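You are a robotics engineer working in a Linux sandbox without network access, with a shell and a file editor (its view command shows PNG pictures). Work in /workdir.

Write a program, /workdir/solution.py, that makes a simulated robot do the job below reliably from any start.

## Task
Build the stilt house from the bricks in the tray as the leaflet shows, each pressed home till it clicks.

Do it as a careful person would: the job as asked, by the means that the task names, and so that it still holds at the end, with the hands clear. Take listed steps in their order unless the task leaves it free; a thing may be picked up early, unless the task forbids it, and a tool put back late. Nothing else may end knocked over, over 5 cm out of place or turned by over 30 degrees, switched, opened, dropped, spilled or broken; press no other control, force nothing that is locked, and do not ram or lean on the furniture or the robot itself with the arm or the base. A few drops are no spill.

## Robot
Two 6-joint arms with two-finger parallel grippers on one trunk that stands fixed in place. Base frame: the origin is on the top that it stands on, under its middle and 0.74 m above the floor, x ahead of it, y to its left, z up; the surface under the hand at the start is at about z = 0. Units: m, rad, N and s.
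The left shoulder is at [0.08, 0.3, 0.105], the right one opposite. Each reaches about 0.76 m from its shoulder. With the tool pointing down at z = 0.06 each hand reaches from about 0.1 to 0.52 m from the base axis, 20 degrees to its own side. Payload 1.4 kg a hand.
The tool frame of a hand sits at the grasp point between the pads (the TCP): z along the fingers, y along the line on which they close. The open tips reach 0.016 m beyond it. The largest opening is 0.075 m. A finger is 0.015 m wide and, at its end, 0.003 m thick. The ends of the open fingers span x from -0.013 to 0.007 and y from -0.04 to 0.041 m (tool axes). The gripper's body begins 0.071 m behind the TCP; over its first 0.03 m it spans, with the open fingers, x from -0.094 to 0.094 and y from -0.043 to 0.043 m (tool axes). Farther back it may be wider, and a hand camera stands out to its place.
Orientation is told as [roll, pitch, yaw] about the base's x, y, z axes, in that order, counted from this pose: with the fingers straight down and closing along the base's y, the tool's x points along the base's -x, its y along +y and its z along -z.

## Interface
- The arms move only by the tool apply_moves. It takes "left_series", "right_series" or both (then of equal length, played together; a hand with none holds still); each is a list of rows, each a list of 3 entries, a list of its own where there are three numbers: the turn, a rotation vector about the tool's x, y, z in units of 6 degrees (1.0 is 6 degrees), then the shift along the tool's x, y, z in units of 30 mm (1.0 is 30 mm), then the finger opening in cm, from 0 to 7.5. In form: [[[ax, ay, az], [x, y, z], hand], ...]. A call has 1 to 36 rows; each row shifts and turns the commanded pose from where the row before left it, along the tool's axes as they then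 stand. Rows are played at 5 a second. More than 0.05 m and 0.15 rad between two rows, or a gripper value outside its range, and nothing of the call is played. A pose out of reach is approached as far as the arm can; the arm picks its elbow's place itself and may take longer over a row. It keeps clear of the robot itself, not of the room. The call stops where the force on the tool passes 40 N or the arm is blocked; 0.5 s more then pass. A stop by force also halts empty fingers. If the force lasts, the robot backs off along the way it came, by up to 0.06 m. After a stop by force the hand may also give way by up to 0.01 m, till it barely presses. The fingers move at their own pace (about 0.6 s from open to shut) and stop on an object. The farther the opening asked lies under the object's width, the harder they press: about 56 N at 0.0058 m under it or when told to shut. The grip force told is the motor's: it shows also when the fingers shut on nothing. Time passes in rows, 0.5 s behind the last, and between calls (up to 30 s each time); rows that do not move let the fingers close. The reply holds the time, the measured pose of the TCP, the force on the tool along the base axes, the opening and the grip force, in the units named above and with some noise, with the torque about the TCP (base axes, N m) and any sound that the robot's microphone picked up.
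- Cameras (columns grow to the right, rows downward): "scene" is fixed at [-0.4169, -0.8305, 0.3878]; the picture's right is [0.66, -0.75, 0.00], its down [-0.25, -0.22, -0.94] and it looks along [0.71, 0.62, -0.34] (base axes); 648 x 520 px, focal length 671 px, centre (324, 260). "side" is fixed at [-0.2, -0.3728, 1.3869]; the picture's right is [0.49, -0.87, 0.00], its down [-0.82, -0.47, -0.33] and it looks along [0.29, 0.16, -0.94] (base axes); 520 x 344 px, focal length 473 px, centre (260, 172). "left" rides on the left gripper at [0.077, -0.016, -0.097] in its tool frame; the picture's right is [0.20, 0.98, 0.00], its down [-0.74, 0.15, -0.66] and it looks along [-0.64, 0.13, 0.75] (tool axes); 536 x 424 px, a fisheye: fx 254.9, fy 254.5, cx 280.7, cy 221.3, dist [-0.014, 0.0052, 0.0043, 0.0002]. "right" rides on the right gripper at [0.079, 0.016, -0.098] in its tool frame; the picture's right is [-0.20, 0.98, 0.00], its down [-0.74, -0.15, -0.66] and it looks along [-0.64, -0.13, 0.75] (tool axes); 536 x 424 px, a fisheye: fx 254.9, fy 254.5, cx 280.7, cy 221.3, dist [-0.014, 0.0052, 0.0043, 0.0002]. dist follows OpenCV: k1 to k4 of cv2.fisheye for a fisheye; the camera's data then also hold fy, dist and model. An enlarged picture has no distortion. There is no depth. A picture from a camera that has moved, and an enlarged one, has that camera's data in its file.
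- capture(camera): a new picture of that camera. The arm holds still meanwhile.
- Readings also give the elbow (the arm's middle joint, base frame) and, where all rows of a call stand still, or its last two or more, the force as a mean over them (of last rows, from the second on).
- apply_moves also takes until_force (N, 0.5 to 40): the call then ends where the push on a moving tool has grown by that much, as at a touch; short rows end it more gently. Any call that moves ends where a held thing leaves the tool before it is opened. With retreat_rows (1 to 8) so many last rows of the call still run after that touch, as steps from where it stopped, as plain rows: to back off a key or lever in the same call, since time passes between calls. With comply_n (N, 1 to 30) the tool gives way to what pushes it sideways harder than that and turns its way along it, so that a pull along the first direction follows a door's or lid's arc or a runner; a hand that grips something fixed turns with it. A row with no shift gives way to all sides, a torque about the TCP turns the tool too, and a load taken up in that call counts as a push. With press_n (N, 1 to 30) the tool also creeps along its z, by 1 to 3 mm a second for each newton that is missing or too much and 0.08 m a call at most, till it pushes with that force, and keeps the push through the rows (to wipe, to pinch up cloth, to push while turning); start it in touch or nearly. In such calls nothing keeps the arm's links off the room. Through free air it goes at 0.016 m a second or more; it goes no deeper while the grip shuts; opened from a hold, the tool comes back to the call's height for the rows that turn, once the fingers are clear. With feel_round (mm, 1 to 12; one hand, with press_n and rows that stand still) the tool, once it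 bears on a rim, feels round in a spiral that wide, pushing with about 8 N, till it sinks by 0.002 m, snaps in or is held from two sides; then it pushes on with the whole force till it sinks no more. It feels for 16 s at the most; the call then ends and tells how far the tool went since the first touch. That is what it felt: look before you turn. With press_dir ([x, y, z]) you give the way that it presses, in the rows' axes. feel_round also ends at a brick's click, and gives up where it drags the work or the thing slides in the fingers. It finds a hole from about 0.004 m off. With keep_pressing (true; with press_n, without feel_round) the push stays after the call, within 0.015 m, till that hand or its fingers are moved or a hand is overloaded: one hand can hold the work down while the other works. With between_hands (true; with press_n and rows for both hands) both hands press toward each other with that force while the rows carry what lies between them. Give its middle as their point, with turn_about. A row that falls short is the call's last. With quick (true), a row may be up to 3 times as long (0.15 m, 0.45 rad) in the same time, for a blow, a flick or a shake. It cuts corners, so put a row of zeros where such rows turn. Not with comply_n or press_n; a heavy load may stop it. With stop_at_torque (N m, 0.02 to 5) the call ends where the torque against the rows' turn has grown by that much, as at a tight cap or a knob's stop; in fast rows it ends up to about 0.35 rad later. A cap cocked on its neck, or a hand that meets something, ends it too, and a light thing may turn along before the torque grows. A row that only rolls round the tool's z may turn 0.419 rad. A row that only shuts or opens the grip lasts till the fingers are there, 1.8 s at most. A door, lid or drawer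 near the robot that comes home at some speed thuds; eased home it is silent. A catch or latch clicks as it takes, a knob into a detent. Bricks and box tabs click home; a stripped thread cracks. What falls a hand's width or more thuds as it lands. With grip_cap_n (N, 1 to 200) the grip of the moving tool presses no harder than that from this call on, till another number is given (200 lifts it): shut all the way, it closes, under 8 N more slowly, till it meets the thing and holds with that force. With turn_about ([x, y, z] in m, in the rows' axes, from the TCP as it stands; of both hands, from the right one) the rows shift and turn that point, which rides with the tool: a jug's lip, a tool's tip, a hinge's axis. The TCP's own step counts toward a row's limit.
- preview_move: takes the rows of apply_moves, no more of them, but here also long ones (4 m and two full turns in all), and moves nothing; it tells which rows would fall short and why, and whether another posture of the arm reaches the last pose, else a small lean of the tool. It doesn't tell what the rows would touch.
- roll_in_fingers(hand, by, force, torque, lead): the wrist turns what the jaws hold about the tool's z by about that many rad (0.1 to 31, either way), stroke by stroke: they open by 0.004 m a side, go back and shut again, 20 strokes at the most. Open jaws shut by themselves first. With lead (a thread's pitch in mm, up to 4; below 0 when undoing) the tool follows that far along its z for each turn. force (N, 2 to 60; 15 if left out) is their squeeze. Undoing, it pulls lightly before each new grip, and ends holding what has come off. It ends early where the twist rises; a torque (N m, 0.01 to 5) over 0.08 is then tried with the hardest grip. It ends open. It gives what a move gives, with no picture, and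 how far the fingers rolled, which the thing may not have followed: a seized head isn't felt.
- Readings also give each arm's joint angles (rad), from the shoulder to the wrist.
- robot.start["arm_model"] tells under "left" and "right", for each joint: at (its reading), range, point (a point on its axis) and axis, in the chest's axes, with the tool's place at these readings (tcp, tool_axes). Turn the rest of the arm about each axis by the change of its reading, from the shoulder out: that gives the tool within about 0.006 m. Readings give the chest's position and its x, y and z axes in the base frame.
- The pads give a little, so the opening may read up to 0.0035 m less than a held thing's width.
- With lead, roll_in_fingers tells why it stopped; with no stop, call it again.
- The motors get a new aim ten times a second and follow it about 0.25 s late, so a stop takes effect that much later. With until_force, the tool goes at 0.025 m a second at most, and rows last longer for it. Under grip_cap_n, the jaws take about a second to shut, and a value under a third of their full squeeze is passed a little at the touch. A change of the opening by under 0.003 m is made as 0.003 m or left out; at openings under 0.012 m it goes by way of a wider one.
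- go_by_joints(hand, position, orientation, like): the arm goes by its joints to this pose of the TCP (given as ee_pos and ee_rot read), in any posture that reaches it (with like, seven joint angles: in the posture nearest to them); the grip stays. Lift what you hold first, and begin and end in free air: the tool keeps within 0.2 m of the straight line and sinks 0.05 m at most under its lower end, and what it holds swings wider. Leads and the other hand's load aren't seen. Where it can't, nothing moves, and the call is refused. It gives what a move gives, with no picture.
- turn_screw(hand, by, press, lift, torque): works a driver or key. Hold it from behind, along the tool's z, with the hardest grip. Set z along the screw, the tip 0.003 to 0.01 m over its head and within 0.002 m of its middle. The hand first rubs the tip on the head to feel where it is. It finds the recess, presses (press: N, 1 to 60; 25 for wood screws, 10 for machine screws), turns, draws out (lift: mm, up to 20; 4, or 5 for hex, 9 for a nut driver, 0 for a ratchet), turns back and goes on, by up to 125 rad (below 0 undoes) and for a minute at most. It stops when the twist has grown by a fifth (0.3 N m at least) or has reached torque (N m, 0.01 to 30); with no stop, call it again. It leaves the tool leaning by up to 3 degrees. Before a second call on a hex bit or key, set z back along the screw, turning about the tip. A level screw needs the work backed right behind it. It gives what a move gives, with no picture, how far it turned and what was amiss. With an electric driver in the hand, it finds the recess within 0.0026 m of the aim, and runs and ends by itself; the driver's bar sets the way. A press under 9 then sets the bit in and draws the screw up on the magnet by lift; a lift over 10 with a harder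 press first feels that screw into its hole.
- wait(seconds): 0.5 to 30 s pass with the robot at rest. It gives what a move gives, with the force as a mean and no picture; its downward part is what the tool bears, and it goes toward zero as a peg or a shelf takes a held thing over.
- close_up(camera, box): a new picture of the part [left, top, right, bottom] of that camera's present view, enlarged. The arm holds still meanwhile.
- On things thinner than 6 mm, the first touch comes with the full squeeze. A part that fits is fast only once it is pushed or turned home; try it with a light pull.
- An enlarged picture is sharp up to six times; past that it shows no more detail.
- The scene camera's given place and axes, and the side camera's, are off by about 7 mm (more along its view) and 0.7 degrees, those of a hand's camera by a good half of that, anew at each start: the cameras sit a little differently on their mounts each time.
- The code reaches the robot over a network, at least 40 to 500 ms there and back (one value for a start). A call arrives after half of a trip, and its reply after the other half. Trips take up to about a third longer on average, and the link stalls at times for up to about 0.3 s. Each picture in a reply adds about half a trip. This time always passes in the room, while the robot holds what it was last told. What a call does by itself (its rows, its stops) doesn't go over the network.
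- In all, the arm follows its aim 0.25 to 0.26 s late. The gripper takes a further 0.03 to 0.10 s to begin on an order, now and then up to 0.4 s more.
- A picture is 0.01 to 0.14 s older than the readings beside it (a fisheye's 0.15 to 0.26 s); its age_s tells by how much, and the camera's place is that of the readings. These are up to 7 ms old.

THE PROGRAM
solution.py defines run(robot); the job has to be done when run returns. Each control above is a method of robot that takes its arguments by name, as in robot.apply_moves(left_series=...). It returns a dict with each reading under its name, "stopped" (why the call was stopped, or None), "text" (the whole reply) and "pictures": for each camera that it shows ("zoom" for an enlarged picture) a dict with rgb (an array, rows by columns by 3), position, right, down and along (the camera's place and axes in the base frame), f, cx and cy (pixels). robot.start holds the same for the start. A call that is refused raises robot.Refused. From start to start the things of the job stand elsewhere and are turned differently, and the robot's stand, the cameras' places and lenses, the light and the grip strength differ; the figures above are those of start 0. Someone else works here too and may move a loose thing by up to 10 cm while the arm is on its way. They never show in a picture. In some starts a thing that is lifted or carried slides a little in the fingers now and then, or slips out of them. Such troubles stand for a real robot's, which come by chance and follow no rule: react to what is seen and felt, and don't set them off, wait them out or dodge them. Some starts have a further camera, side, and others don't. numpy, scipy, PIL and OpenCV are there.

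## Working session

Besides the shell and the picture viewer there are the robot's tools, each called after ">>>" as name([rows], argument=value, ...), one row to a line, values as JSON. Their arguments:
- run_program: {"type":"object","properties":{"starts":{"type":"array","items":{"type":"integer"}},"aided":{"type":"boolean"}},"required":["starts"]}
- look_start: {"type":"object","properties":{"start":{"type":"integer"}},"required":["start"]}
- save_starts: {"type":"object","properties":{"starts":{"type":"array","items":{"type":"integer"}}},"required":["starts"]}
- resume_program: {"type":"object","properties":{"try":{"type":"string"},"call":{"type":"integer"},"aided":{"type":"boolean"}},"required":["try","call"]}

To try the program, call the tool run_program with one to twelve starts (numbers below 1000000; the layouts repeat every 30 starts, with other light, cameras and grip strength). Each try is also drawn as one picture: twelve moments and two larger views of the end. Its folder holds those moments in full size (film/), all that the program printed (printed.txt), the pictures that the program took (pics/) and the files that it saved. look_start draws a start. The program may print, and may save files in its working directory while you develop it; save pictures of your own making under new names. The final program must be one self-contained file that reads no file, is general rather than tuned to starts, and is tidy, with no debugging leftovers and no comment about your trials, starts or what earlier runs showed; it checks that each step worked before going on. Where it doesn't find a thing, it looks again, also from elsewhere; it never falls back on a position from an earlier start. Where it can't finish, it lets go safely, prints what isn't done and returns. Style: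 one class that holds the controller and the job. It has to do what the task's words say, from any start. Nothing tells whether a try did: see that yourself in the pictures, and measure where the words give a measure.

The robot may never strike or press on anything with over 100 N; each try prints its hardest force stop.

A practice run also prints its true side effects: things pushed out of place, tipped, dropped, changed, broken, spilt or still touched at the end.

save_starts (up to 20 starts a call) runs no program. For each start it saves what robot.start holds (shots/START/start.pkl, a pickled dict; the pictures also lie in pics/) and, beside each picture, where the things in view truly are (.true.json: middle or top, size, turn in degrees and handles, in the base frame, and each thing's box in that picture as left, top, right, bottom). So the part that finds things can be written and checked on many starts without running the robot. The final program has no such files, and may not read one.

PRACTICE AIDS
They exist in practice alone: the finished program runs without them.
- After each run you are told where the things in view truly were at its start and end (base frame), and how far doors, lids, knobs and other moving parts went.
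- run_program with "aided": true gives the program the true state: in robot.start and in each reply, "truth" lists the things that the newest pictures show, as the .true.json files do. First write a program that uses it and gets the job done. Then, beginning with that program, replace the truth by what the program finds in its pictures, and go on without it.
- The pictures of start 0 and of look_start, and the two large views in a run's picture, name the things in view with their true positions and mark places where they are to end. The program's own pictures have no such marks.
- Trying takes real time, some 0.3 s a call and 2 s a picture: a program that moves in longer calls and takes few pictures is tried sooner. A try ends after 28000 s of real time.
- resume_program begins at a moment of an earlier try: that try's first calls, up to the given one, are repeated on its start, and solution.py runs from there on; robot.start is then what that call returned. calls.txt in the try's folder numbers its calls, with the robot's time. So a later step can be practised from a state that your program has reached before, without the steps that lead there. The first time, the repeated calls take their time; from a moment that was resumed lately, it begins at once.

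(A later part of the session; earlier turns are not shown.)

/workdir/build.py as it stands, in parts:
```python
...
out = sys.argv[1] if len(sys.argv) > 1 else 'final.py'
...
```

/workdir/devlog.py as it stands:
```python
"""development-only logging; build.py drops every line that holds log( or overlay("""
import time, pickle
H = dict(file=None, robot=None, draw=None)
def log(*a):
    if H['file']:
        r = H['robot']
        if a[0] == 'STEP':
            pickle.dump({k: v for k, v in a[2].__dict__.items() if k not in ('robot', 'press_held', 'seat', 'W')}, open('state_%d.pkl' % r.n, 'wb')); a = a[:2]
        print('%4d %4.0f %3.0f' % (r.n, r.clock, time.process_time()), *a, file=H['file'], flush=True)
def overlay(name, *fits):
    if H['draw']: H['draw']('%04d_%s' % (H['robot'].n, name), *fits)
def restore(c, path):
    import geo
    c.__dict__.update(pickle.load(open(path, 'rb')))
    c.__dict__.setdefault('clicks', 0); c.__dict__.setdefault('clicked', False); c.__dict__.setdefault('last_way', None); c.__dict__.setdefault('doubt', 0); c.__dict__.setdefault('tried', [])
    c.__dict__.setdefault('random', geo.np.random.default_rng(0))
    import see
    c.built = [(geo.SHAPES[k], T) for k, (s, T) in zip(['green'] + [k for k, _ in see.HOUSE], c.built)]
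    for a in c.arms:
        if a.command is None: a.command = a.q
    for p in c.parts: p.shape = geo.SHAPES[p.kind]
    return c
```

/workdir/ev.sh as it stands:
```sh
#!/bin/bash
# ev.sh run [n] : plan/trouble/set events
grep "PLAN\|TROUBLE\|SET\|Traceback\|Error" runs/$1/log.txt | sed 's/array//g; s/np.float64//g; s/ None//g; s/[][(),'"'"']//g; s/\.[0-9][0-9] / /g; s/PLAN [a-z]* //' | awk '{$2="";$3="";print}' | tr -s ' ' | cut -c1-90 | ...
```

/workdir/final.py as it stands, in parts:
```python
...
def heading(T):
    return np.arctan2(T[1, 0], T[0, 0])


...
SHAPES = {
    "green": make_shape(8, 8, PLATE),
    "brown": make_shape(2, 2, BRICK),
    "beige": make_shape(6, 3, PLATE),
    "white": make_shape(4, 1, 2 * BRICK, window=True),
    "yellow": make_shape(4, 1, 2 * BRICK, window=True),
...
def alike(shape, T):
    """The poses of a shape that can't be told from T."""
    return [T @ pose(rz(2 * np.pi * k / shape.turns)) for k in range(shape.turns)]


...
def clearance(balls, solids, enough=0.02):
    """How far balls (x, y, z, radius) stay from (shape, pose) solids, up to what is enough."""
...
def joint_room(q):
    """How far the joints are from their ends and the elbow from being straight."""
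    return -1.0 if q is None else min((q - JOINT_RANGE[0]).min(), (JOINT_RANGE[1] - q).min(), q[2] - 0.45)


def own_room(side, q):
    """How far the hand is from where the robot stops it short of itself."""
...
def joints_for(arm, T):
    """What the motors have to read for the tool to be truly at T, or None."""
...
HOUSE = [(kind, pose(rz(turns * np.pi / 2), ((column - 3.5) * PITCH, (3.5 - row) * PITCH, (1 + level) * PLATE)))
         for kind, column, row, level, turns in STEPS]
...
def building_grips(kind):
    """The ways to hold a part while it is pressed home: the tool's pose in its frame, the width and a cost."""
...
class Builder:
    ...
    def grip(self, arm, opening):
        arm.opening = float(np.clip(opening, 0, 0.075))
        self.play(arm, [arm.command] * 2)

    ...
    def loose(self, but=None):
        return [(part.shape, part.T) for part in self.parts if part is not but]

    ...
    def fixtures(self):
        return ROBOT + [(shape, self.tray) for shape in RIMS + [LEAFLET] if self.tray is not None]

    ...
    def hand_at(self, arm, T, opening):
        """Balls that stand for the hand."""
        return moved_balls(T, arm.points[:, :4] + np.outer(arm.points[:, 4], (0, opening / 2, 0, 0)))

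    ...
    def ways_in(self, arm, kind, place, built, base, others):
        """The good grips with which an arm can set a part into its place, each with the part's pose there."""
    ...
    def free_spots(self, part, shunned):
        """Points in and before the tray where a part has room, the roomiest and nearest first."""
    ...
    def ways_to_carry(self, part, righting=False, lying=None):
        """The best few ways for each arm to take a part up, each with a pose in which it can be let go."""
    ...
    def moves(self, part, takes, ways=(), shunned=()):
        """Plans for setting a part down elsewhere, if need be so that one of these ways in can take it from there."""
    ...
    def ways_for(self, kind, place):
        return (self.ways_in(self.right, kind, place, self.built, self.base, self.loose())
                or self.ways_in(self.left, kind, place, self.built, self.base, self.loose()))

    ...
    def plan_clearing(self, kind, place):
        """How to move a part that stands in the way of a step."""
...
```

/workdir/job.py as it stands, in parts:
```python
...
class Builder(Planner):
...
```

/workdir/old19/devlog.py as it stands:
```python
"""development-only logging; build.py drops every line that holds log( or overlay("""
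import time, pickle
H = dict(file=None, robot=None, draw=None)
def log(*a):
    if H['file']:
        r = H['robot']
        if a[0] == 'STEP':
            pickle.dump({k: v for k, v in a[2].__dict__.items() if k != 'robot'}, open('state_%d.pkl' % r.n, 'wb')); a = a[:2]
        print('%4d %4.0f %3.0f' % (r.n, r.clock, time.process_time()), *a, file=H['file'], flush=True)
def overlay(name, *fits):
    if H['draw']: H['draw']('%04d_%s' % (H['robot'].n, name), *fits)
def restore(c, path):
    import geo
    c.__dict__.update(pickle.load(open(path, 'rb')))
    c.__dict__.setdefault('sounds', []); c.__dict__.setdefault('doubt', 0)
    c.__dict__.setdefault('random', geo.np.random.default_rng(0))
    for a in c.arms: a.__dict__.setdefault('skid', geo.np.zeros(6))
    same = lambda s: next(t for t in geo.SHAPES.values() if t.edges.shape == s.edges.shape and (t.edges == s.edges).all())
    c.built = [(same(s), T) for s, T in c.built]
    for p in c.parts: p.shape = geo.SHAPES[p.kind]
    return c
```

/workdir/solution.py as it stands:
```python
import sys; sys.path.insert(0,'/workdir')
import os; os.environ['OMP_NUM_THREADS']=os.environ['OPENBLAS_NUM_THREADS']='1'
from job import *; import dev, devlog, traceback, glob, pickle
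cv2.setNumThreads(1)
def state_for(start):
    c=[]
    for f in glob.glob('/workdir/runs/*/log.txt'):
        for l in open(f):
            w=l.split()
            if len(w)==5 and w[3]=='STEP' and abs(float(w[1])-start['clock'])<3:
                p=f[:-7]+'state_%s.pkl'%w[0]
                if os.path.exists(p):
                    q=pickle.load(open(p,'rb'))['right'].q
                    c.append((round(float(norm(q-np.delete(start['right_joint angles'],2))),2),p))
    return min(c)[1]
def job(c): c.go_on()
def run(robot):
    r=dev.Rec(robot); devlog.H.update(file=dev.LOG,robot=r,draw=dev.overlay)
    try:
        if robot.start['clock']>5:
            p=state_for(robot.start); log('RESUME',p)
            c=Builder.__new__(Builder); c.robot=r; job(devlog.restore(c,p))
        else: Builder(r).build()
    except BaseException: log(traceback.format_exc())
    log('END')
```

>>> run_program(starts=[144,150,152,154,157,159,161,163,165,170])

```text
start 144: the program ran to its end; ended at 468 s after 346 calls; force stops 0; side effects: none; picture: runs/031_start144/film.png
truly, at the start (base frame, m): green base plate middle [0.354, -0.136, 0.009], turned 39.0 degrees; brown two-by-two brick middle [0.609, -0.192, 0.016], turned 6.0 degrees; brown two-by-two brick middle [0.761, -0.419, 0.012], turned -149.0 degrees; brown two-by-two brick middle [0.288, -0.055, 0.016], turned 133.0 degrees; brown two-by-two brick middle [0.536, -0.314, 0.016], turned 92.0 degrees; beige three-by-six building plate middle [0.675, -0.303, 0.009], turned 124.0 degrees; beige three-by-six building plate middle [0.25, 0.078, 0.009], turned -44.0 degrees; white one-by-four window frame middle [0.086, -0.116, 0.021], turned -128.0 degrees; white one-by-four window frame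 middle [0.484, -0.437, 0.021], turned 143.0 degrees; yellow one-by-four window frame middle [0.399, 0.026, 0.025], turned 117.0 degrees; yellow one-by-four window frame middle [0.204, 0.005, 0.025], turned 113.0 degrees; red three-by-four sloped brick middle [0.574, -0.246, 0.016], turned -132.0 degrees; red three-by-four sloped brick middle [0.325, 0.0, 0.016], turned 48.0 degrees; black two-by-four building plate middle [0.569, -0.421, 0.009], turned 133.0 degrees; grey two-by-two sloped brick middle [0.648, -0.387, 0.016], turned 5.0 degrees; blue two-by-two brick middle [0.342, 0.069, 0.016], turned -110.0 degrees
truly, at the end (base frame, m): green base plate middle [0.354, -0.136, 0.009], turned 39.0 degrees; brown two-by-two brick middle [0.369, -0.104, 0.022], turned 38.0 degrees; brown two-by-two brick middle [0.761, -0.419, 0.012], turned -149.0 degrees; brown two-by-two brick middle [0.409, -0.154, 0.022], turned 129.0 degrees; brown two-by-two brick middle [0.359, -0.194, 0.022], turned 129.0 degrees; beige three-by-six building plate middle [0.676, -0.303, 0.009], turned 124.0 degrees; beige three-by-six building plate middle [0.25, 0.079, 0.009], turned -44.0 degrees; white one-by-four window frame middle [0.086, -0.116, 0.021], turned -128.0 degrees; white one-by-four window frame middle [0.484, -0.437, 0.021], turned 143.0 degrees; yellow one-by-four window frame middle [0.399, 0.026, 0.025], turned 117.0 degrees; yellow one-by-four window frame middle [0.204, 0.005, 0.025], turned 113.0 degrees; red three-by-four sloped brick middle [0.574, -0.246, 0.016], turned -132.0 degrees; red three-by-four sloped brick middle [0.325, 0.0, 0.016], turned 48.0 degrees; black two-by-four building plate middle [0.569, -0.421, 0.009], turned 133.0 degrees; grey two-by-two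 sloped brick middle [0.648, -0.387, 0.016], turned 5.0 degrees; blue two-by-two brick middle [0.342, 0.069, 0.016], turned -110.0 degrees
Not built in: brown, beige, beige, white, white, yellow, yellow, red, red, black, grey, blue

start 150: the program ran to its end; ended at 391 s after 314 calls; force stops 0; side effects: none; picture: runs/031_start150/film.png
truly, at the start (base frame, m): green base plate middle [0.324, -0.205, 0.009], turned 77.0 degrees; brown two-by-two brick middle [0.226, -0.62, 0.012], turned 90.0 degrees; brown two-by-two brick middle [0.189, -0.429, 0.016], turned -92.0 degrees; brown two-by-two brick middle [0.252, -0.016, 0.016], turned 84.0 degrees; brown two-by-two brick middle [0.252, -0.554, 0.016], turned -5.0 degrees; beige three-by-six building plate middle [0.317, -0.492, 0.009], turned 92.0 degrees; beige three-by-six building plate middle [0.353, 0.087, 0.009], turned 78.0 degrees; white one-by-four window frame middle [0.203, 0.049, 0.025], turned 159.0 degrees; white one-by-four window frame middle [0.205, -0.365, 0.025], turned -104.0 degrees; yellow one-by-four window frame middle [0.259, 0.198, 0.021], turned -50.0 degrees; yellow one-by-four window frame middle [0.387, -0.014, 0.025], turned 72.0 degrees; red three-by-four sloped brick middle [0.318, -0.387, 0.016], turned -177.0 degrees; red three-by-four sloped brick middle [0.318, -0.038, 0.016], turned 3.0 degrees; black two-by-four building plate middle [0.081, -0.537, 0.005], turned -162.0 degrees; grey two-by-two sloped brick middle [0.377, -0.525, 0.016], turned 14.0 degrees; blue two-by-two brick middle [0.233, 0.12, 0.016], turned 104.0 degrees
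truly, at the end (base frame, m): green base plate middle [0.324, -0.205, 0.009], turned 77.0 degrees; brown two-by-two brick middle [0.344, -0.258, 0.022], turned 167.0 degrees; brown two-by-two brick middle [0.189, -0.429, 0.016], turned -92.0 degrees; brown two-by-two brick middle [0.282, -0.244, 0.022], turned -13.0 degrees; brown two-by-two brick middle [0.252, -0.554, 0.016], turned -5.0 degrees; beige three-by-six building plate middle [0.317, -0.492, 0.009], turned 92.0 degrees; beige three-by-six building plate middle [0.353, 0.087, 0.009], turned 78.0 degrees; white one-by-four window frame middle [0.203, 0.049, 0.025], turned 160.0 degrees; white one-by-four window frame middle [0.205, -0.365, 0.025], turned -104.0 degrees; yellow one-by-four window frame middle [0.259, 0.198, 0.021], turned -50.0 degrees; yellow one-by-four window frame middle [0.387, -0.014, 0.025], turned 72.0 degrees; red three-by-four sloped brick middle [0.318, -0.387, 0.016], turned -177.0 degrees; red three-by-four sloped brick middle [0.318, -0.038, 0.016], turned 3.0 degrees; black two-by-four building plate middle [0.081, -0.537, 0.005], turned -162.0 degrees; grey two-by-two sloped brick middle [0.377, -0.525, 0.016], turned 14.0 degrees; blue two-by-two brick middle [0.233, 0.12, 0.016], turned 104.0 degrees
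Not built in: brown, brown, beige, beige, white, white, yellow, yellow, red, red, black, grey, blue

start 152: the program ran to its end; ended at 2364 s after 1350 calls; force stops 0; side effects: house is still touched; picture: runs/031_start152/film.png
truly, at the start (base frame, m): green base plate middle [0.301, -0.263, 0.009], turned -92.0 degrees; brown two-by-two brick middle [0.438, -0.565, 0.016], turned -3.0 degrees; brown two-by-two brick middle [0.438, -0.463, 0.016], turned -18.0 degrees; brown two-by-two brick middle [0.449, 0.003, 0.016], turned 125.0 degrees; brown two-by-two brick middle [0.31, -0.39, 0.016], turned 92.0 degrees; beige three-by-six building plate middle [0.376, -0.509, 0.009], turned 92.0 degrees; beige three-by-six building plate middle [0.382, 0.053, 0.009], turned -90.0 degrees; white one-by-four window frame middle [0.108, 0.02, 0.021], turned 151.0 degrees; white one-by-four window frame middle [0.353, -0.589, 0.025], turned -12.0 degrees; yellow one-by-four window frame middle [0.302, 0.001, 0.025], turned -12.0 degrees; yellow one-by-four window frame middle [0.243, 0.071, 0.025], turned 87.0 degrees; red three-by-four sloped brick middle [0.429, -0.394, 0.016], turned -83.0 degrees; red three-by-four sloped brick middle [0.343, -0.064, 0.016], turned -80.0 degrees; black two-by-four building plate middle [0.249, -0.525, 0.009], turned 88.0 degrees; grey two-by-two sloped brick middle [0.248, -0.385, 0.016], turned 91.0 degrees; blue two-by-two brick middle [0.341, 0.161, 0.012], turned -44.0 degrees
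truly, at the end (base frame, m): green base plate middle [0.289, -0.259, 0.009], turned -86.0 degrees; brown two-by-two brick middle [0.258, -0.277, 0.022], turned 94.0 degrees; brown two-by-two brick middle [0.318, -0.209, 0.022], turned 4.0 degrees; brown two-by-two brick middle [0.322, -0.272, 0.022], turned -176.0 degrees; brown two-by-two brick middle [0.254, -0.213, 0.022], turned 94.0 degrees; beige three-by-six building plate middle [0.264, -0.244, 0.035], turned -86.0 degrees; beige three-by-six building plate middle [0.312, -0.241, 0.035], turned -86.0 degrees; white one-by-four window frame middle [0.285, -0.203, 0.057], turned -176.0 degrees; white one-by-four window frame middle [0.288, -0.251, 0.057], turned 4.0 degrees; yellow one-by-four window frame middle [0.327, -0.229, 0.062], turned -86.0 degrees; yellow one-by-four window frame middle [0.247, -0.23, 0.057], turned 94.0 degrees; red three-by-four sloped brick middle [0.43, -0.393, 0.016], turned -83.0 degrees; red three-by-four sloped brick middle [0.345, -0.064, 0.016], turned -80.0 degrees; black two-by-four building plate middle [0.25, -0.524, 0.009], turned 88.0 degrees; grey two-by-two sloped brick middle [0.25, -0.385, 0.016], turned 91.0 degrees; blue two-by-two brick middle [0.341, 0.161, 0.012], turned -44.0 degrees

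start 154: the program ran to its end; ended at 1211 s after 789 calls; force stops 0; side effects: none; picture: runs/031_start154/film.png
truly, at the start (base frame, m): green base plate middle [0.248, -0.36, 0.009], turned -85.0 degrees; brown two-by-two brick middle [0.269, -0.635, 0.016], turned 93.0 degrees; brown two-by-two brick middle [0.203, -0.543, 0.016], turned -90.0 degrees; brown two-by-two brick middle [0.241, -0.016, 0.016], turned 8.0 degrees; brown two-by-two brick middle [0.263, -0.484, 0.016], turned 93.0 degrees; beige three-by-six building plate middle [0.355, -0.645, 0.009], turned 157.0 degrees; beige three-by-six building plate middle [0.34, -0.032, 0.009], turned -32.0 degrees; white one-by-four window frame middle [0.025, -0.105, 0.021], turned -149.0 degrees; white one-by-four window frame middle [0.299, -0.559, 0.025], turned 85.0 degrees; yellow one-by-four window frame middle [0.249, -0.084, 0.025], turned -90.0 degrees; yellow one-by-four window frame middle [0.185, -0.026, 0.025], turned 88.0 degrees; red three-by-four sloped brick middle [0.364, -0.507, 0.016], turned 10.0 degrees; red three-by-four sloped brick middle [0.29, -0.16, 0.016], turned 100.0 degrees; black two-by-four building plate middle [0.035, -0.607, 0.005], turned -49.0 degrees; grey two-by-two sloped brick middle [0.201, -0.481, 0.016], turned 92.0 degrees; blue two-by-two brick middle [0.26, 0.084, 0.012], turned 43.0 degrees
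truly, at the end (base frame, m): green base plate middle [0.249, -0.364, 0.009], turned -84.0 degrees; brown two-by-two brick middle [0.262, -0.33, 0.022], turned 96.0 degrees; brown two-by-two brick middle [0.205, -0.4, 0.022], turned 6.0 degrees; brown two-by-two brick middle [0.268, -0.394, 0.022], turned -84.0 degrees; brown two-by-two brick middle [0.198, -0.337, 0.022], turned 6.0 degrees; beige three-by-six building plate middle [0.231, -0.341, 0.035], turned -174.0 degrees; beige three-by-six building plate middle [0.236, -0.389, 0.035], turned 6.0 degrees; white one-by-four window frame middle [0.241, -0.364, 0.057], turned -84.0 degrees; white one-by-four window frame middle [0.193, -0.369, 0.057], turned 96.0 degrees; yellow one-by-four window frame middle [0.213, -0.327, 0.057], turned -174.0 degrees; yellow one-by-four window frame middle [0.221, -0.407, 0.057], turned 6.0 degrees; red three-by-four sloped brick middle [0.215, -0.343, 0.086], turned 96.0 degrees; red three-by-four sloped brick middle [0.22, -0.391, 0.086], turned -84.0 degrees; black two-by-four building plate middle [0.217, -0.367, 0.099], turned 6.0 degrees; grey two-by-two sloped brick middle [0.297, -0.359, 0.022], turned 6.0 degrees; blue two-by-two brick middle [0.292, -0.311, 0.022], turned 6.0 degrees
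The house is built.

start 157: the program ran to its end; ended at 945 s after 634 calls; force stops 0; side effects: none; picture: runs/031_start157/film.png
truly, at the start (base frame, m): green base plate middle [0.338, -0.226, 0.009], turned 20.0 degrees; brown two-by-two brick middle [0.303, -0.523, 0.016], turned 92.0 degrees; brown two-by-two brick middle [0.234, -0.444, 0.016], turned 40.0 degrees; brown two-by-two brick middle [0.436, 0.014, 0.016], turned 67.0 degrees; brown two-by-two brick middle [0.304, -0.381, 0.016], turned -159.0 degrees; beige three-by-six building plate middle [0.389, -0.49, 0.009], turned 137.0 degrees; beige three-by-six building plate middle [0.37, 0.071, 0.009], turned -89.0 degrees; white one-by-four window frame middle [0.088, 0.053, 0.021], turned 135.0 degrees; white one-by-four window frame middle [0.295, -0.446, 0.025], turned -89.0 degrees; yellow one-by-four window frame middle [0.276, -0.01, 0.025], turned -62.0 degrees; yellow one-by-four window frame middle [0.231, 0.088, 0.025], turned 87.0 degrees; red three-by-four sloped brick middle [0.404, -0.378, 0.016], turned -124.0 degrees; red three-by-four sloped brick middle [0.399, -0.067, 0.016], turned -123.0 degrees; black two-by-four building plate middle [0.144, -0.528, 0.005], turned 98.0 degrees; grey two-by-two sloped brick middle [0.239, -0.368, 0.016], turned 91.0 degrees; blue two-by-two brick middle [0.285, 0.072, 0.016], turned 145.0 degrees
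truly, at the end (base frame, m): green base plate middle [0.33, -0.234, 0.009], turned 20.0 degrees; brown two-by-two brick middle [0.355, -0.208, 0.022], turned 110.0 degrees; brown two-by-two brick middle [0.316, -0.29, 0.022], turned 110.0 degrees; brown two-by-two brick middle [0.295, -0.23, 0.022], turned -71.0 degrees; brown two-by-two brick middle [0.377, -0.269, 0.022], turned -161.0 degrees; beige three-by-six building plate middle [0.358, -0.241, 0.035], turned 110.0 degrees; beige three-by-six building plate middle [0.313, -0.257, 0.035], turned 110.0 degrees; white one-by-four window frame middle [0.333, -0.242, 0.057], turned -160.0 degrees; white one-by-four window frame middle [0.349, -0.287, 0.057], turned 20.0 degrees; yellow one-by-four window frame middle [0.304, -0.278, 0.057], turned -70.0 degrees; yellow one-by-four window frame middle [0.379, -0.251, 0.057], turned -70.0 degrees; red three-by-four sloped brick middle [0.364, -0.256, 0.086], turned 20.0 degrees; red three-by-four sloped brick middle [0.319, -0.272, 0.086], turned -160.0 degrees; black two-by-four building plate middle [0.341, -0.264, 0.099], turned 110.0 degrees; grey two-by-two sloped brick middle [0.314, -0.189, 0.022], turned 110.0 degrees; blue two-by-two brick middle [0.269, -0.205, 0.022], turned 109.0 degrees
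The house is built.

start 159: the program ran to its end; ended at 549 s after 376 calls; force stops 0; side effects: none; picture: runs/031_start159/film.png
truly, at the start (base frame, m): green base plate middle [0.328, -0.254, 0.009], turned 113.0 degrees; brown two-by-two brick middle [0.253, -0.508, 0.016], turned 99.0 degrees; brown two-by-two brick middle [0.186, -0.494, 0.016], turned -93.0 degrees; brown two-by-two brick middle [0.39, 0.042, 0.016], turned 81.0 degrees; brown two-by-two brick middle [0.388, -0.509, 0.016], turned 165.0 degrees; beige three-by-six building plate middle [0.313, -0.559, 0.009], turned 91.0 degrees; beige three-by-six building plate middle [0.329, 0.003, 0.009], turned -91.0 degrees; white one-by-four window frame middle [0.19, -0.069, 0.025], turned -89.0 degrees; white one-by-four window frame middle [0.365, -0.617, 0.025], turned -83.0 degrees; yellow one-by-four window frame middle [0.247, -0.014, 0.025], turned -116.0 degrees; yellow one-by-four window frame middle [0.19, 0.023, 0.025], turned 86.0 degrees; red three-by-four sloped brick middle [0.317, -0.455, 0.016], turned -179.0 degrees; red three-by-four sloped brick middle [0.251, -0.103, 0.016], turned -63.0 degrees; black two-by-four building plate middle [0.114, -0.633, 0.005], turned 80.0 degrees; grey two-by-two sloped brick middle [0.187, -0.433, 0.016], turned 90.0 degrees; blue two-by-two brick middle [0.394, -0.085, 0.016], turned -76.0 degrees
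truly, at the end (base frame, m): green base plate middle [0.328, -0.253, 0.009], turned 113.0 degrees; brown two-by-two brick middle [0.339, -0.196, 0.022], turned -67.0 degrees; brown two-by-two brick middle [0.28, -0.222, 0.022], turned 23.0 degrees; brown two-by-two brick middle [0.305, -0.28, 0.022], turned -67.0 degrees; brown two-by-two brick middle [0.388, -0.509, 0.016], turned 165.0 degrees; beige three-by-six building plate middle [0.313, -0.559, 0.009], turned 91.0 degrees; beige three-by-six building plate middle [0.329, 0.003, 0.009], turned -91.0 degrees; white one-by-four window frame middle [0.19, -0.069, 0.025], turned -89.0 degrees; white one-by-four window frame middle [0.365, -0.617, 0.025], turned -83.0 degrees; yellow one-by-four window frame middle [0.248, -0.014, 0.025], turned -116.0 degrees; yellow one-by-four window frame middle [0.19, 0.023, 0.025], turned 86.0 degrees; red three-by-four sloped brick middle [0.317, -0.455, 0.016], turned -179.0 degrees; red three-by-four sloped brick middle [0.251, -0.103, 0.016], turned -63.0 degrees; black two-by-four building plate middle [0.114, -0.633, 0.005], turned 80.0 degrees; grey two-by-two sloped brick middle [0.188, -0.433, 0.016], turned 90.0 degrees; blue two-by-two brick middle [0.394, -0.085, 0.016], turned -76.0 degrees
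Not built in: brown, beige, beige, white, white, yellow, yellow, red, red, black, grey, blue

start 161: the program ran to its end; ended at 1410 s after 823 calls; force stops 0; side effects: none; picture: runs/031_start161/film.png
truly, at the start (base frame, m): green base plate middle [0.364, -0.16, 0.009], turned 149.0 degrees; brown two-by-two brick middle [0.303, -0.473, 0.016], turned 92.0 degrees; brown two-by-two brick middle [0.239, -0.379, 0.016], turned -92.0 degrees; brown two-by-two brick middle [0.395, 0.23, 0.012], turned -170.0 degrees; brown two-by-two brick middle [0.434, -0.433, 0.016], turned -173.0 degrees; beige three-by-six building plate middle [0.367, -0.442, 0.009], turned 92.0 degrees; beige three-by-six building plate middle [0.389, 0.117, 0.009], turned -23.0 degrees; white one-by-four window frame middle [0.109, 0.039, 0.021], turned -155.0 degrees; white one-by-four window frame middle [0.428, -0.503, 0.025], turned -85.0 degrees; yellow one-by-four window frame middle [0.364, 0.018, 0.025], turned 74.0 degrees; yellow one-by-four window frame middle [0.285, 0.239, 0.021], turned -27.0 degrees; red three-by-four sloped brick middle [0.356, -0.317, 0.016], turned -124.0 degrees; red three-by-four sloped brick middle [0.428, -0.026, 0.016], turned -172.0 degrees; black two-by-four building plate middle [0.228, -0.485, 0.009], turned -78.0 degrees; grey two-by-two sloped brick middle [0.239, -0.318, 0.016], turned 91.0 degrees; blue two-by-two brick middle [0.225, 0.138, 0.016], turned -11.0 degrees
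truly, at the end (base frame, m): green base plate middle [0.364, -0.159, 0.009], turned 149.0 degrees; brown two-by-two brick middle [0.388, -0.211, 0.022], turned 149.0 degrees; brown two-by-two brick middle [0.421, -0.156, 0.022], turned -31.0 degrees; brown two-by-two brick middle [0.333, -0.178, 0.022], turned 149.0 degrees; brown two-by-two brick middle [0.366, -0.123, 0.022], turned -121.0 degrees; beige three-by-six building plate middle [0.39, -0.146, 0.035], turned 149.0 degrees; beige three-by-six building plate middle [0.365, -0.187, 0.035], turned 149.0 degrees; white one-by-four window frame middle [0.37, -0.163, 0.057], turned 59.0 degrees; white one-by-four window frame middle [0.412, -0.187, 0.057], turned 59.0 degrees; yellow one-by-four window frame middle [0.411, -0.141, 0.057], turned -31.0 degrees; yellow one-by-four window frame middle [0.37, -0.209, 0.057], turned 149.0 degrees; red three-by-four sloped brick middle [0.403, -0.154, 0.086], turned 59.0 degrees; red three-by-four sloped brick middle [0.379, -0.196, 0.086], turned -121.0 degrees; black two-by-four building plate middle [0.337, -0.436, 0.009], turned -33.0 degrees; grey two-by-two sloped brick middle [0.239, -0.318, 0.016], turned 91.0 degrees; blue two-by-two brick middle [0.225, 0.138, 0.016], turned -11.0 degrees
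Not built in: black, grey, blue

start 163: the program ran to its end; ended at 928 s after 588 calls; force stops 0; side effects: none; picture: runs/031_start163/film.png
truly, at the start (base frame, m): green base plate middle [0.358, -0.149, 0.009], turned 139.0 degrees; brown two-by-two brick middle [0.427, -0.306, 0.016], turned -8.0 degrees; brown two-by-two brick middle [0.439, -0.382, 0.016], turned -165.0 degrees; brown two-by-two brick middle [0.284, 0.08, 0.016], turned 145.0 degrees; brown two-by-two brick middle [0.3, -0.272, 0.016], turned 92.0 degrees; beige three-by-six building plate middle [0.367, -0.392, 0.009], turned 92.0 degrees; beige three-by-six building plate middle [0.406, 0.181, 0.009], turned 118.0 degrees; white one-by-four window frame middle [0.071, 0.096, 0.021], turned -171.0 degrees; white one-by-four window frame middle [0.304, -0.386, 0.025], turned 102.0 degrees; yellow one-by-four window frame middle [0.316, 0.194, 0.025], turned -135.0 degrees; yellow one-by-four window frame middle [0.355, 0.289, 0.021], turned -57.0 degrees; red three-by-four sloped brick middle [0.368, -0.287, 0.016], turned -177.0 degrees; red three-by-four sloped brick middle [0.368, 0.062, 0.016], turned 3.0 degrees; black two-by-four building plate middle [0.24, -0.407, 0.009], turned 88.0 degrees; grey two-by-two sloped brick middle [0.244, -0.322, 0.016], turned -146.0 degrees; blue two-by-two brick middle [0.243, 0.178, 0.016], turned -37.0 degrees
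truly, at the end (base frame, m): green base plate middle [0.359, -0.148, 0.009], turned 139.0 degrees; brown two-by-two brick middle [0.415, -0.133, 0.022], turned 49.0 degrees; brown two-by-two brick middle [0.373, -0.181, 0.022], turned -131.0 degrees; brown two-by-two brick middle [0.324, -0.139, 0.022], turned 49.0 degrees; brown two-by-two brick middle [0.366, -0.091, 0.022], turned 139.0 degrees; beige three-by-six building plate middle [0.351, -0.121, 0.035], turned -131.0 degrees; beige three-by-six building plate middle [0.388, -0.152, 0.035], turned 49.0 degrees; white one-by-four window frame middle [0.364, -0.142, 0.057], turned 139.0 degrees; white one-by-four window frame middle [0.396, -0.106, 0.057], turned 139.0 degrees; yellow one-by-four window frame middle [0.41, -0.15, 0.057], turned 49.0 degrees; yellow one-by-four window frame middle [0.35, -0.098, 0.057], turned -131.0 degrees; red three-by-four sloped brick middle [0.362, -0.108, 0.086], turned 139.0 degrees; red three-by-four sloped brick middle [0.398, -0.14, 0.086], turned -41.0 degrees; black two-by-four building plate middle [0.38, -0.124, 0.099], turned -131.0 degrees; grey two-by-two sloped brick middle [0.328, -0.185, 0.022], turned -131.0 degrees; blue two-by-two brick middle [0.364, -0.216, 0.022], turned -41.0 degrees
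The house is built.

start 165: the program ran to its end; ended at 1074 s after 688 calls; force stops 0; side effects: none; picture: runs/031_start165/film.png
truly, at the start (base frame, m): green base plate middle [0.315, -0.209, 0.009], turned 12.0 degrees; brown two-by-two brick middle [0.254, -0.478, 0.016], turned 92.0 degrees; brown two-by-two brick middle [0.181, -0.373, 0.016], turned -58.0 degrees; brown two-by-two brick middle [0.236, 0.011, 0.016], turned -51.0 degrees; brown two-by-two brick middle [0.251, -0.328, 0.016], turned 92.0 degrees; beige three-by-six building plate middle [0.342, -0.465, 0.009], turned -46.0 degrees; beige three-by-six building plate middle [0.321, 0.116, 0.009], turned -89.0 degrees; white one-by-four window frame middle [0.072, 0.098, 0.021], turned 146.0 degrees; white one-by-four window frame middle [0.245, -0.401, 0.025], turned -89.0 degrees; yellow one-by-four window frame middle [0.254, 0.241, 0.021], turned -45.0 degrees; yellow one-by-four window frame middle [0.219, 0.11, 0.025], turned 7.0 degrees; red three-by-four sloped brick middle [0.338, -0.336, 0.016], turned 20.0 degrees; red three-by-four sloped brick middle [0.348, -0.009, 0.016], turned -109.0 degrees; black two-by-four building plate middle [0.191, -0.463, 0.009], turned 88.0 degrees; grey two-by-two sloped brick middle [0.189, -0.324, 0.016], turned 91.0 degrees; blue two-by-two brick middle [0.387, 0.094, 0.016], turned -145.0 degrees
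truly, at the end (base frame, m): green base plate middle [0.317, -0.207, 0.009], turned 12.0 degrees; brown two-by-two brick middle [0.345, -0.185, 0.022], turned 102.0 degrees; brown two-by-two brick middle [0.283, -0.198, 0.022], turned 12.0 degrees; brown two-by-two brick middle [0.296, -0.261, 0.022], turned -78.0 degrees; brown two-by-two brick middle [0.359, -0.247, 0.022], turned 102.0 degrees; beige three-by-six building plate middle [0.344, -0.218, 0.035], turned -78.0 degrees; beige three-by-six building plate middle [0.297, -0.228, 0.035], turned -78.0 degrees; white one-by-four window frame middle [0.319, -0.215, 0.057], turned -168.0 degrees; white one-by-four window frame middle [0.329, -0.262, 0.057], turned 12.0 degrees; yellow one-by-four window frame middle [0.285, -0.247, 0.057], turned -78.0 degrees; yellow one-by-four window frame middle [0.363, -0.23, 0.057], turned -78.0 degrees; red three-by-four sloped brick middle [0.348, -0.233, 0.086], turned 12.0 degrees; red three-by-four sloped brick middle [0.301, -0.243, 0.086], turned -168.0 degrees; black two-by-four building plate middle [0.324, -0.238, 0.099], turned 102.0 degrees; grey two-by-two sloped brick middle [0.308, -0.16, 0.022], turned 102.0 degrees; blue two-by-two brick middle [0.261, -0.17, 0.022], turned 12.0 degrees
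The house is built.

start 170: the program ran to its end; ended at 998 s after 661 calls; force stops 0; side effects: none; picture: runs/031_start170/film.png
truly, at the start (base frame, m): green base plate middle [0.378, -0.19, 0.009], turned 90.0 degrees; brown two-by-two brick middle [0.332, -0.45, 0.016], turned -39.0 degrees; brown two-by-two brick middle [0.24, -0.335, 0.016], turned -57.0 degrees; brown two-by-two brick middle [0.303, 0.02, 0.016], turned 113.0 degrees; brown two-by-two brick middle [0.314, -0.288, 0.016], turned 92.0 degrees; beige three-by-six building plate middle [0.419, -0.449, 0.009], turned 177.0 degrees; beige three-by-six building plate middle [0.386, 0.155, 0.009], turned -89.0 degrees; white one-by-four window frame middle [0.104, 0.126, 0.021], turned 41.0 degrees; white one-by-four window frame middle [0.308, -0.362, 0.025], turned -89.0 degrees; yellow one-by-four window frame middle [0.306, 0.135, 0.025], turned -132.0 degrees; yellow one-by-four window frame middle [0.246, 0.172, 0.025], turned 87.0 degrees; red three-by-four sloped brick middle [0.382, -0.303, 0.016], turned -178.0 degrees; red three-by-four sloped brick middle [0.417, 0.043, 0.016], turned 76.0 degrees; black two-by-four building plate middle [0.253, -0.423, 0.009], turned 88.0 degrees; grey two-by-two sloped brick middle [0.393, -0.381, 0.016], turned -97.0 degrees; blue two-by-two brick middle [0.319, 0.259, 0.012], turned -10.0 degrees
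truly, at the end (base frame, m): green base plate middle [0.379, -0.189, 0.009], turned 90.0 degrees; brown two-by-two brick middle [0.411, -0.141, 0.022], turned 0.0 degrees; brown two-by-two brick middle [0.347, -0.205, 0.022], turned -90.0 degrees; brown two-by-two brick middle [0.411, -0.205, 0.022], turned 90.0 degrees; brown two-by-two brick middle [0.347, -0.141, 0.022], turned 90.0 degrees; beige three-by-six building plate middle [0.355, -0.173, 0.035], turned -90.0 degrees; beige three-by-six building plate middle [0.403, -0.173, 0.035], turned -90.0 degrees; white one-by-four window frame middle [0.379, -0.181, 0.057], turned 0.0 degrees; white one-by-four window frame middle [0.379, -0.133, 0.057], turned 0.0 degrees; yellow one-by-four window frame middle [0.339, -0.157, 0.057], turned -90.0 degrees; yellow one-by-four window frame middle [0.419, -0.157, 0.057], turned 90.0 degrees; red three-by-four sloped brick middle [0.355, -0.157, 0.086], turned 180.0 degrees; red three-by-four sloped brick middle [0.403, -0.157, 0.086], turned 0.0 degrees; black two-by-four building plate middle [0.379, -0.157, 0.099], turned -90.0 degrees; grey two-by-two sloped brick middle [0.379, -0.237, 0.022], turned -90.0 degrees; blue two-by-two brick middle [0.427, -0.238, 0.022], turned -90.0 degrees
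A white part is in its place, but its click wasn't heard.
The house is built.
```

```bash
cd /workdir; for s in 150 159; do echo == $s; ./ev.sh 031_start$s 40; grep parts runs/031_start$s/log.txt | cut -c1-600; done
```

```text
== 150
120 brown right direct 213 -619 2.4 lean 27
142 SET brown 1 -0.5
142 brown right direct 243 -13 1.5 lean 0
166 SET brown 1 0.1
166 False
212 PLAN brown
240 PLAN brown
313 PLAN brown
 120  137  16 parts [('blue', 224, 128, 0.59, 1), ('yellow', 251, 206, 0.65, 1), ('beige', 344, 93, 0.54, 1), ('brown', 244, -14, 0.6, 1), ('white', 194, 54, 0.43, 1), ('red', 311, -34, 0.6, 1), ('red', 311, -385, 0.4, 1), ('brown', 181, -428, 0.52, 1), ('black', 72, -536, 0.48, 1), ('grey', 374, -527, 0.39, 1), ('beige', 308, -490, 0.4, 1), ('white', 196, -363, 0.36, 1), ('brown', 240, -554, 0.51, 1), ('brown', 214, -620, 0.57, 1)]
 212  250  30 parts [('blue', 223, 127, 0.6, 1), ('yellow', 250, 205, 0.65, 1), ('beige', 343, 92, 0.54, 1), ('white', 195, 54, 0.41, 1), ('red', 312, -33, 0.59, 1), ('red', 305, -386, 0.59, -1), ('brown', 180, -427, 0.52, 1), ('black', 71, -535, 0.48, 1), ('grey', 373, -526, 0.42, 1), ('beige', 307, -490, 0.41, 1), ('white', 196, -362, 0.37, 1), ('brown', 240, -553, 0.51, 1)]
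 240  299  32 parts [('blue', 223, 127, 0.6, 1), ('yellow', 250, 205, 0.65, 1), ('beige', 343, 92, 0.54, 1), ('white', 195, 54, 0.41, 1), ('red', 312, -33, 0.59, 1), ('red', 305, -386, 0.59, -1), ('brown', 180, -427, 0.52, 1), ('black', 71, -535, 0.48, 1), ('beige', 307, -490, 0.41, 1), ('white', 196, -362, 0.37, 1), ('brown', 240, -553, 0.51, 1)]
 313  388  44 parts [('blue', 224, 127, 0.6, 1), ('yellow', 251, 205, 0.63, 1), ('beige', 344, 92, 0.54, 1), ('white', 194, 54, 0.42, 1), ('red', 312, -33, 0.59, 1), ('red', 305, -388, 0.59, -1), ('brown', 179, -429, 0.53, 1), ('black', 69, -537, 0.47, 1), ('beige', 306, -493, 0.4, 1), ('white', 195, -364, 0.36, 1), ('brown', 241, -553, 0.51, 1)]
== 159
113 brown right direct 179 -490 1.5 lean 0
140 SET brown 1 0.2
140 brown right direct 247.8 -504 2.0 lean 0
172 SET brown 1 -0.3
172 brown right direct 378 45 2.2 lean 14
229 SET brown 1 0.7
229 False
271 PLAN brown
301 PLAN brown
375 PLAN brown
 113  149  13 parts [('brown', 379, 45, 0.56, 1), ('beige', 315, 10, 0.42, 1), ('red', 238, -97, 0.52, 1), ('yellow', 177, 29, 0.58, 1), ('white', 177, -63, 0.46, 1), ('yellow', 236, -7, 0.57, 1), ('red', 311, -450, 0.51, 1), ('brown', 180, -491, 0.58, 1), ('brown', 248, -505, 0.61, 1), ('brown', 386, -506, 0.49, 1), ('black', 109, -631, 0.53, 1), ('grey', 181, -429, 0.5, 1), ('beige', 307, -555, 0.49, 1), ('white', 362, -615, 0.41, 1)]
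 271  391  29 parts [('beige', 314, 10, 0.43, 1), ('red', 239, -98, 0.49, 1), ('yellow', 177, 28, 0.57, 1), ('white', 177, -63, 0.45, 1), ('yellow', 236, -7, 0.58, 1), ('red', 311, -450, 0.51, 1), ('brown', 387, -506, 0.5, 1), ('black', 109, -632, 0.54, 1), ('grey', 181, -429, 0.45, 1), ('beige', 307, -555, 0.48, 1), ('white', 363, -615, 0.39, 1)]
 301  445  32 parts [('beige', 314, 10, 0.43, 1), ('red', 239, -98, 0.49, 1), ('yellow', 177, 28, 0.57, 1), ('white', 177, -63, 0.45, 1), ('yellow', 236, -7, 0.58, 1), ('red', 311, -450, 0.51, 1), ('brown', 387, -506, 0.5, 1), ('black', 109, -632, 0.54, 1), ('grey', 181, -429, 0.45, 1), ('beige', 307, -555, 0.48, 1), ('white', 363, -615, 0.39, 1)]
 375  545  44 parts [('beige', 314, 10, 0.43, 1), ('red', 239, -98, 0.48, 1), ('yellow', 177, 28, 0.58, 1), ('white', 177, -63, 0.46, 1), ('yellow', 236, -7, 0.58, 1), ('red', 310, -451, 0.51, 1), ('brown', 385, -507, 0.5, 1), ('black', 107, -632, 0.54, 1), ('grey', 180, -430, 0.46, 1), ('beige', 306, -556, 0.48, 1), ('white', 361, -616, 0.42, 1), ('red', 506, -390, 0.4, 1)]
```

```bash
cd /workdir && cat > t44.py <<'EOF'
from job import *
import devlog,sys,glob,time
np.set_printoptions(precision=1,suppress=True)
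def state(run,n=-1):
    fs=sorted(glob.glob(f'runs/{run}/state_*.pkl'),key=lambda f:int(f.split('_')[-1][:-4]))
    c=Builder.__new__(Builder); return devlog.restore(c,fs[n])
if __name__=='__main__':
  for run in sys.argv[1:]:
    c=state(run); kind,place=HOUSE[len(c.built)-1]
    print(run,kind,'base',c.base[:3,3]*1e3,np.degrees(heading(c.base)),'place',(c.base@place)[:3,3]*1e3,'tray',c.tray[:2,3],np.degrees(heading(c.tray)))
    print(' errors',c.right.errors*1e3)
    for others in (c.loose(),[]):
        for arm in c.arms: print(' ',arm.name,len(others),[(round(w.cost,1),round(np.degrees(np.arccos(-w.grip.T[2,2])))) for w in c.ways_in(arm,kind,place,c.built,c.base,others)])
    ways=c.ways_for(kind,place)
    for p in c.parts:
        if p.kind==kind: 
            t=c.ways_to_carry(p); print('  part',p.T[:3,3]*1e3,p.T[2,2],len(t),len(c.moves(p,t,ways)),len(c.moves(p,t)),len(c.free_spots(p,[])))
    t=time.time(); p=c.plan_clearing(kind,place); print('  clearing',p and (p.part.kind,p.spot[:2,3]),time.time()-t)
EOF
python3 t44.py 031_start150 031_start159 031_start161; ./ev.sh 031_start161 | tail -22; ./ev.sh 031_start152 | sed -n 14,60p
```

```text
031_start150 brown base [ 312.7 -202.1    5. ] 166.77349830316362 place [ 347.5 -193.8   11.4] tray [ 0.2 -0.2] 0.9999999999999998
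 errors [  0.4  -5.7   0.5  35.   -9.   43.8   0.5   2.4  25.3  20.6  -8.5  -1.3
  -2.2   0.1   0.1  -0.2  -7.7 -11.6   0.    0.    0.    0.3]
  right 13 []
  left 13 []
  right 0 []
  left 0 []
  part [ 180.6 -427.7    3.9] 0.9999997953360638 8 22 22 174
  part [ 240.3 -553.6    2. ] 0.9999999759374042 8 22 22 170
  clearing None 0.02777409553527832
031_start159 brown base [ 316.3 -246.9    4.7] 23.675709763011135 place [ 352.  -248.7   11.1] tray [ 0.2 -0.3] 2.5999999999999996
 errors [  0.4  -4.5  -1.2  36.8 -42.7  20.1   0.4   2.4  22.7  25.3  -4.9  -3.2
  -2.   -0.    0.2  -0.   -8.7  -6.2   0.   -0.    0.    0.5]
  right 11 []
  left 11 []
  right 0 []
  left 0 []
  part [ 386.5 -506.1    3.9] 0.9999996627245453 2 20 20 147
  clearing None 0.03235912322998047
031_start161 black base [ 334.1 -152.9    5.1] -120.27892847628327 place [ 361.7 -169.    94.7] tray [ 0.3 -0.2] 0.7999999999999998
 errors [  0.8  -7.9  12.9  85.7 -33.2  37.8   0.2   2.6  20.9  23.   -2.5  -2.5
  -3.4   0.1  -0.1  -0.  -16.3  -8.7   0.   -0.    0.   -0.6]
  right 4 [(np.float64(1.4), 0), (np.float64(1.4), 0), (np.float64(1.8), 14), (np.float64(1.8), 14)]
  left 4 []
  right 0 [(np.float64(1.4), 0), (np.float64(1.4), 0), (np.float64(1.8), 14), (np.float64(1.8), 14)]
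  left 0 []
  part [ 211.  -482.4   12.9] -0.9999993772500116 8 0 18 268
  clearing None 0.027322769165039062
499 SET red 1 -0.5
499 red right direct 400 -18.3 2.1 lean 14
525 SET red 1 -0.4
525 black right 237.6 -462 210 -482 4.4 lean 180
532 TROUBLE the fingers dont get down round a part
542 black right 237.6 -462 205 -483 5.1 lean 180
558 black right 257.6 -459 237.6 -462 3.9 lean 148
574 black right 254.4 -462 257.6 -459 2.2 lean 90
577 TROUBLE the black part has gone
585 black right 254 -442 260 -437 3.9 lean 148
601 False
635 black right 275 -445. 276 -442 4.0 lean 136
649 black right 276 -441 275 -445 0.5 lean 46
654 TROUBLE the black part isnt where it was
663 black right 293.9 -422 285 -426 3.8 lean 148
677 black right 278 -419 293 -422 2.6 lean 75
687 TROUBLE the black part isnt between the fingers
696 PLAN black
731 black right 318 -419 301 -426 3.1 lean 75
745 black right 316 -421 318 -419 0.8 lean 46
749 TROUBLE the black part isnt where it was
758 PLAN black
365 beige right direct 324 65 5.2 lean 0
402 SET beige 1 0.1
402 white right direct 367.2 -594 2.0 lean 0
411 TROUBLE the fingers dont get down round a part
421 white right direct 117 16 2.2 lean 0
453 SET white 1 0.2
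453 white right direct 363 -593 2.0 lean 0
480 SET white 1 0.1
480 yellow right direct 252 66 2.4 lean 14
507 SET yellow 1 -0.0
507 yellow right direct 315 -1 2.9 lean 14
510 TROUBLE the yellow part isnt where it was
519 yellow left 280 3 311 -38 0.8 lean 46
535 yellow right direct 283 5 3.2 lean 14
693 TROUBLE the yellow part doesnt go in
706 yellow right direct 340.8 -434 3.8 lean 14
893 TROUBLE the yellow part doesnt go in
906 yellow right direct 340.8 -434 2.8 lean 14
1080 TROUBLE the yellow part doesnt go in
1093 False
1129 yellow right direct 339 -430 3.0 lean 14
1288 TROUBLE the yellow part doesnt go in
1301 yellow right direct 360 -414.8 4.0 lean 14
1351 Traceback most recent call last:
```

```bash
cd /workdir && python3 build.py && cp final.py solution.py && python3 -c "import solution" && cat > t45.py <<'EOF'
from t44 import *
for run in ('031_start150','031_start159'):
    c=state(run); kind,place=HOUSE[len(c.built)-1]; arm=c.right
    house=c.house()
    for grip in building_grips(kind)[:6]:
        for T in alike(SHAPES[kind],place):
            tool=c.base@T@grip.T; q=joints_for(arm,tool)
            if joint_room(q)>0.02:
                print(run[-3:],'lean %.0f'%np.degrees(np.arccos(-grip.T[2,2])),'head %.0f'%np.degrees(heading(tool)),'jr %.2f own %.3f'%(joint_room(q),own_room(1,q)),'fix %.1f house %.1f'%(clearance(c.hand_at(arm,tool,grip.width),c.fixtures())*1e3,clearance(c.hand_at(arm,tool,grip.width),house)*1e3),
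                  [round(clearance(c.hand_at(arm,tool,grip.width+2*g),house)*1e3,1) for g in (.005,.0035,.002)])
    c0=state(run,0); print('first base',c0.base[:3,3]*1e3,np.degrees(heading(c0.base)))
    for b in alike(SHAPES['green'],c0.base):
        built=c0.built[:1]; out=[]
        for k,p in HOUSE:
            w=c0.ways_in(c0.right,k,p,built,b,[]); out.append(round(float(w[0].cost),1) if w else None); built=built+[(SHAPES[k],p)]
        print(round(np.degrees(heading(b))),out)
EOF
timeout 120 python3 t45.py
```

```text
final.py 1870 lines
150 lean 0 head 77 jr 0.08 own 0.153 fix -10.6 house 5.0 [np.float64(5.0), np.float64(5.0), np.float64(5.0)]
150 lean 0 head 167 jr 0.56 own 0.158 fix -55.3 house 5.0 [np.float64(5.0), np.float64(5.0), np.float64(5.0)]
150 lean 0 head -103 jr 0.57 own 0.172 fix -21.4 house 5.0 [np.float64(5.0), np.float64(5.0), np.float64(5.0)]
150 lean 14 head 167 jr 0.80 own 0.158 fix -30.4 house 5.0 [np.float64(5.0), np.float64(5.0), np.float64(5.0)]
150 lean 14 head -103 jr 0.72 own 0.176 fix -9.2 house 5.0 [np.float64(5.0), np.float64(5.0), np.float64(5.0)]
150 lean 27 head 167 jr 0.84 own 0.144 fix -5.8 house 4.9 [np.float64(4.9), np.float64(4.9), np.float64(4.9)]
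150 lean 27 head -103 jr 0.84 own 0.169 fix -8.3 house 4.9 [np.float64(4.9), np.float64(4.9), np.float64(4.9)]
150 lean 0 head -103 jr 0.57 own 0.172 fix -21.4 house 5.0 [np.float64(5.0), np.float64(5.0), np.float64(5.0)]
150 lean 0 head 77 jr 0.08 own 0.153 fix -10.6 house 5.0 [np.float64(5.0), np.float64(5.0), np.float64(5.0)]
150 lean 0 head 167 jr 0.56 own 0.158 fix -55.3 house 5.0 [np.float64(5.0), np.float64(5.0), np.float64(5.0)]
150 lean 14 head -103 jr 0.72 own 0.176 fix -9.2 house 5.0 [np.float64(5.0), np.float64(5.0), np.float64(5.0)]
150 lean 14 head 167 jr 0.80 own 0.158 fix -30.4 house 5.0 [np.float64(5.0), np.float64(5.0), np.float64(5.0)]
150 lean 27 head -103 jr 0.84 own 0.169 fix -8.3 house 4.9 [np.float64(4.9), np.float64(4.9), np.float64(4.9)]
150 lean 27 head 167 jr 0.84 own 0.144 fix -5.8 house 4.9 [np.float64(4.9), np.float64(4.9), np.float64(4.9)]
first base [ 311.9 -200.     3.2] 166.9235531596385
167 [1.7, 0.8, None, 0.9, 4.1, 3.7, 0.8, 1.3, 1.9, 1.6, 1.3, 0.9, 1.4, None, 1.4]
-103 [None, None, 0.9, 0.9, None, None, None, 1.0, None, 2.0, None, 1.5, 1.7, 1.9, 6.5]
-13 [0.9, None, 0.8, None, 0.9, None, 1.3, 1.3, 1.5, 2.5, 0.9, None, 1.4, 2.0, None]
77 [0.8, 0.9, 1.3, 2.0, 1.3, None, 0.9, 1.0, 1.8, 1.5, 1.0, 1.5, 1.3, None, None]
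159 lean 0 head -66 jr 0.37 own 0.155 fix -13.7 house 5.0 [np.float64(5.0), np.float64(5.0), np.float64(5.0)]
159 lean 0 head 114 jr 0.60 own 0.172 fix -32.1 house 5.0 [np.float64(5.0), np.float64(5.0), np.float64(5.0)]
159 lean 0 head -156 jr 0.57 own 0.122 fix -59.3 house 5.0 [np.float64(5.0), np.float64(5.0), np.float64(5.0)]
159 lean 14 head -66 jr 0.21 own 0.157 fix -13.3 house 5.0 [np.float64(5.0), np.float64(5.0), np.float64(5.0)]
159 lean 14 head 114 jr 0.64 own 0.169 fix -16.3 house 5.0 [np.float64(5.0), np.float64(5.0), np.float64(5.0)]
159 lean 14 head -156 jr 0.84 own 0.114 fix -34.9 house 5.0 [np.float64(5.0), np.float64(5.0), np.float64(5.0)]
159 lean 27 head -66 jr 0.05 own 0.158 fix -17.1 house 4.9 [np.float64(4.9), np.float64(4.9), np.float64(4.9)]
159 lean 27 head 114 jr 0.63 own 0.165 fix -11.5 house 4.9 [np.float64(4.9), np.float64(4.9), np.float64(4.9)]
159 lean 27 head -156 jr 0.75 own 0.092 fix -10.9 house 4.9 [np.float64(4.9), np.float64(4.9), np.float64(4.9)]
159 lean 0 head 114 jr 0.60 own 0.172 fix -32.1 house 5.0 [np.float64(5.0), np.float64(5.0), np.float64(5.0)]
159 lean 0 head -156 jr 0.57 own 0.122 fix -59.3 house 5.0 [np.float64(5.0), np.float64(5.0), np.float64(5.0)]
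159 lean 0 head -66 jr 0.37 own 0.155 fix -13.7 house 5.0 [np.float64(5.0), np.float64(5.0), np.float64(5.0)]
159 lean 14 head 114 jr 0.64 own 0.169 fix -16.3 house 5.0 [np.float64(5.0), np.float64(5.0), np.float64(5.0)]
159 lean 14 head -156 jr 0.84 own 0.114 fix -34.9 house 5.0 [np.float64(5.0), np.float64(5.0), np.float64(5.0)]
159 lean 14 head -66 jr 0.21 own 0.157 fix -13.3 house 5.0 [np.float64(5.0), np.float64(5.0), np.float64(5.0)]
159 lean 27 head 114 jr 0.63 own 0.165 fix -11.5 house 4.9 [np.float64(4.9), np.float64(4.9), np.float64(4.9)]
159 lean 27 head -156 jr 0.75 own 0.092 fix -10.9 house 4.9 [np.float64(4.9), np.float64(4.9), np.float64(4.9)]
159 lean 27 head -66 jr 0.05 own 0.158 fix -17.1 house 4.9 [np.float64(4.9), np.float64(4.9), np.float64(4.9)]
first base [ 316.8 -244.8    3.4] 23.569555775115976
24 [0.7, 1.6, 0.9, None, 1.0, 3.9, 0.8, 1.2, 1.8, 1.7, 0.8, 2.0, 1.5, None, None]
114 [0.9, 0.7, None, 1.0, 1.7, None, 1.0, 1.0, 1.7, 1.4, 1.0, 1.1, 1.3, None, None]
-156 [None, 0.9, None, 1.0, None, 3.7, 3.0, 1.2, None, 1.9, None, 1.1, 1.4, 2.2, 1.5]
-66 [None, None, 1.0, 1.2, None, None, None, 1.0, 1.5, None, 1.1, None, 2.1, 10.7, 7.7]
```

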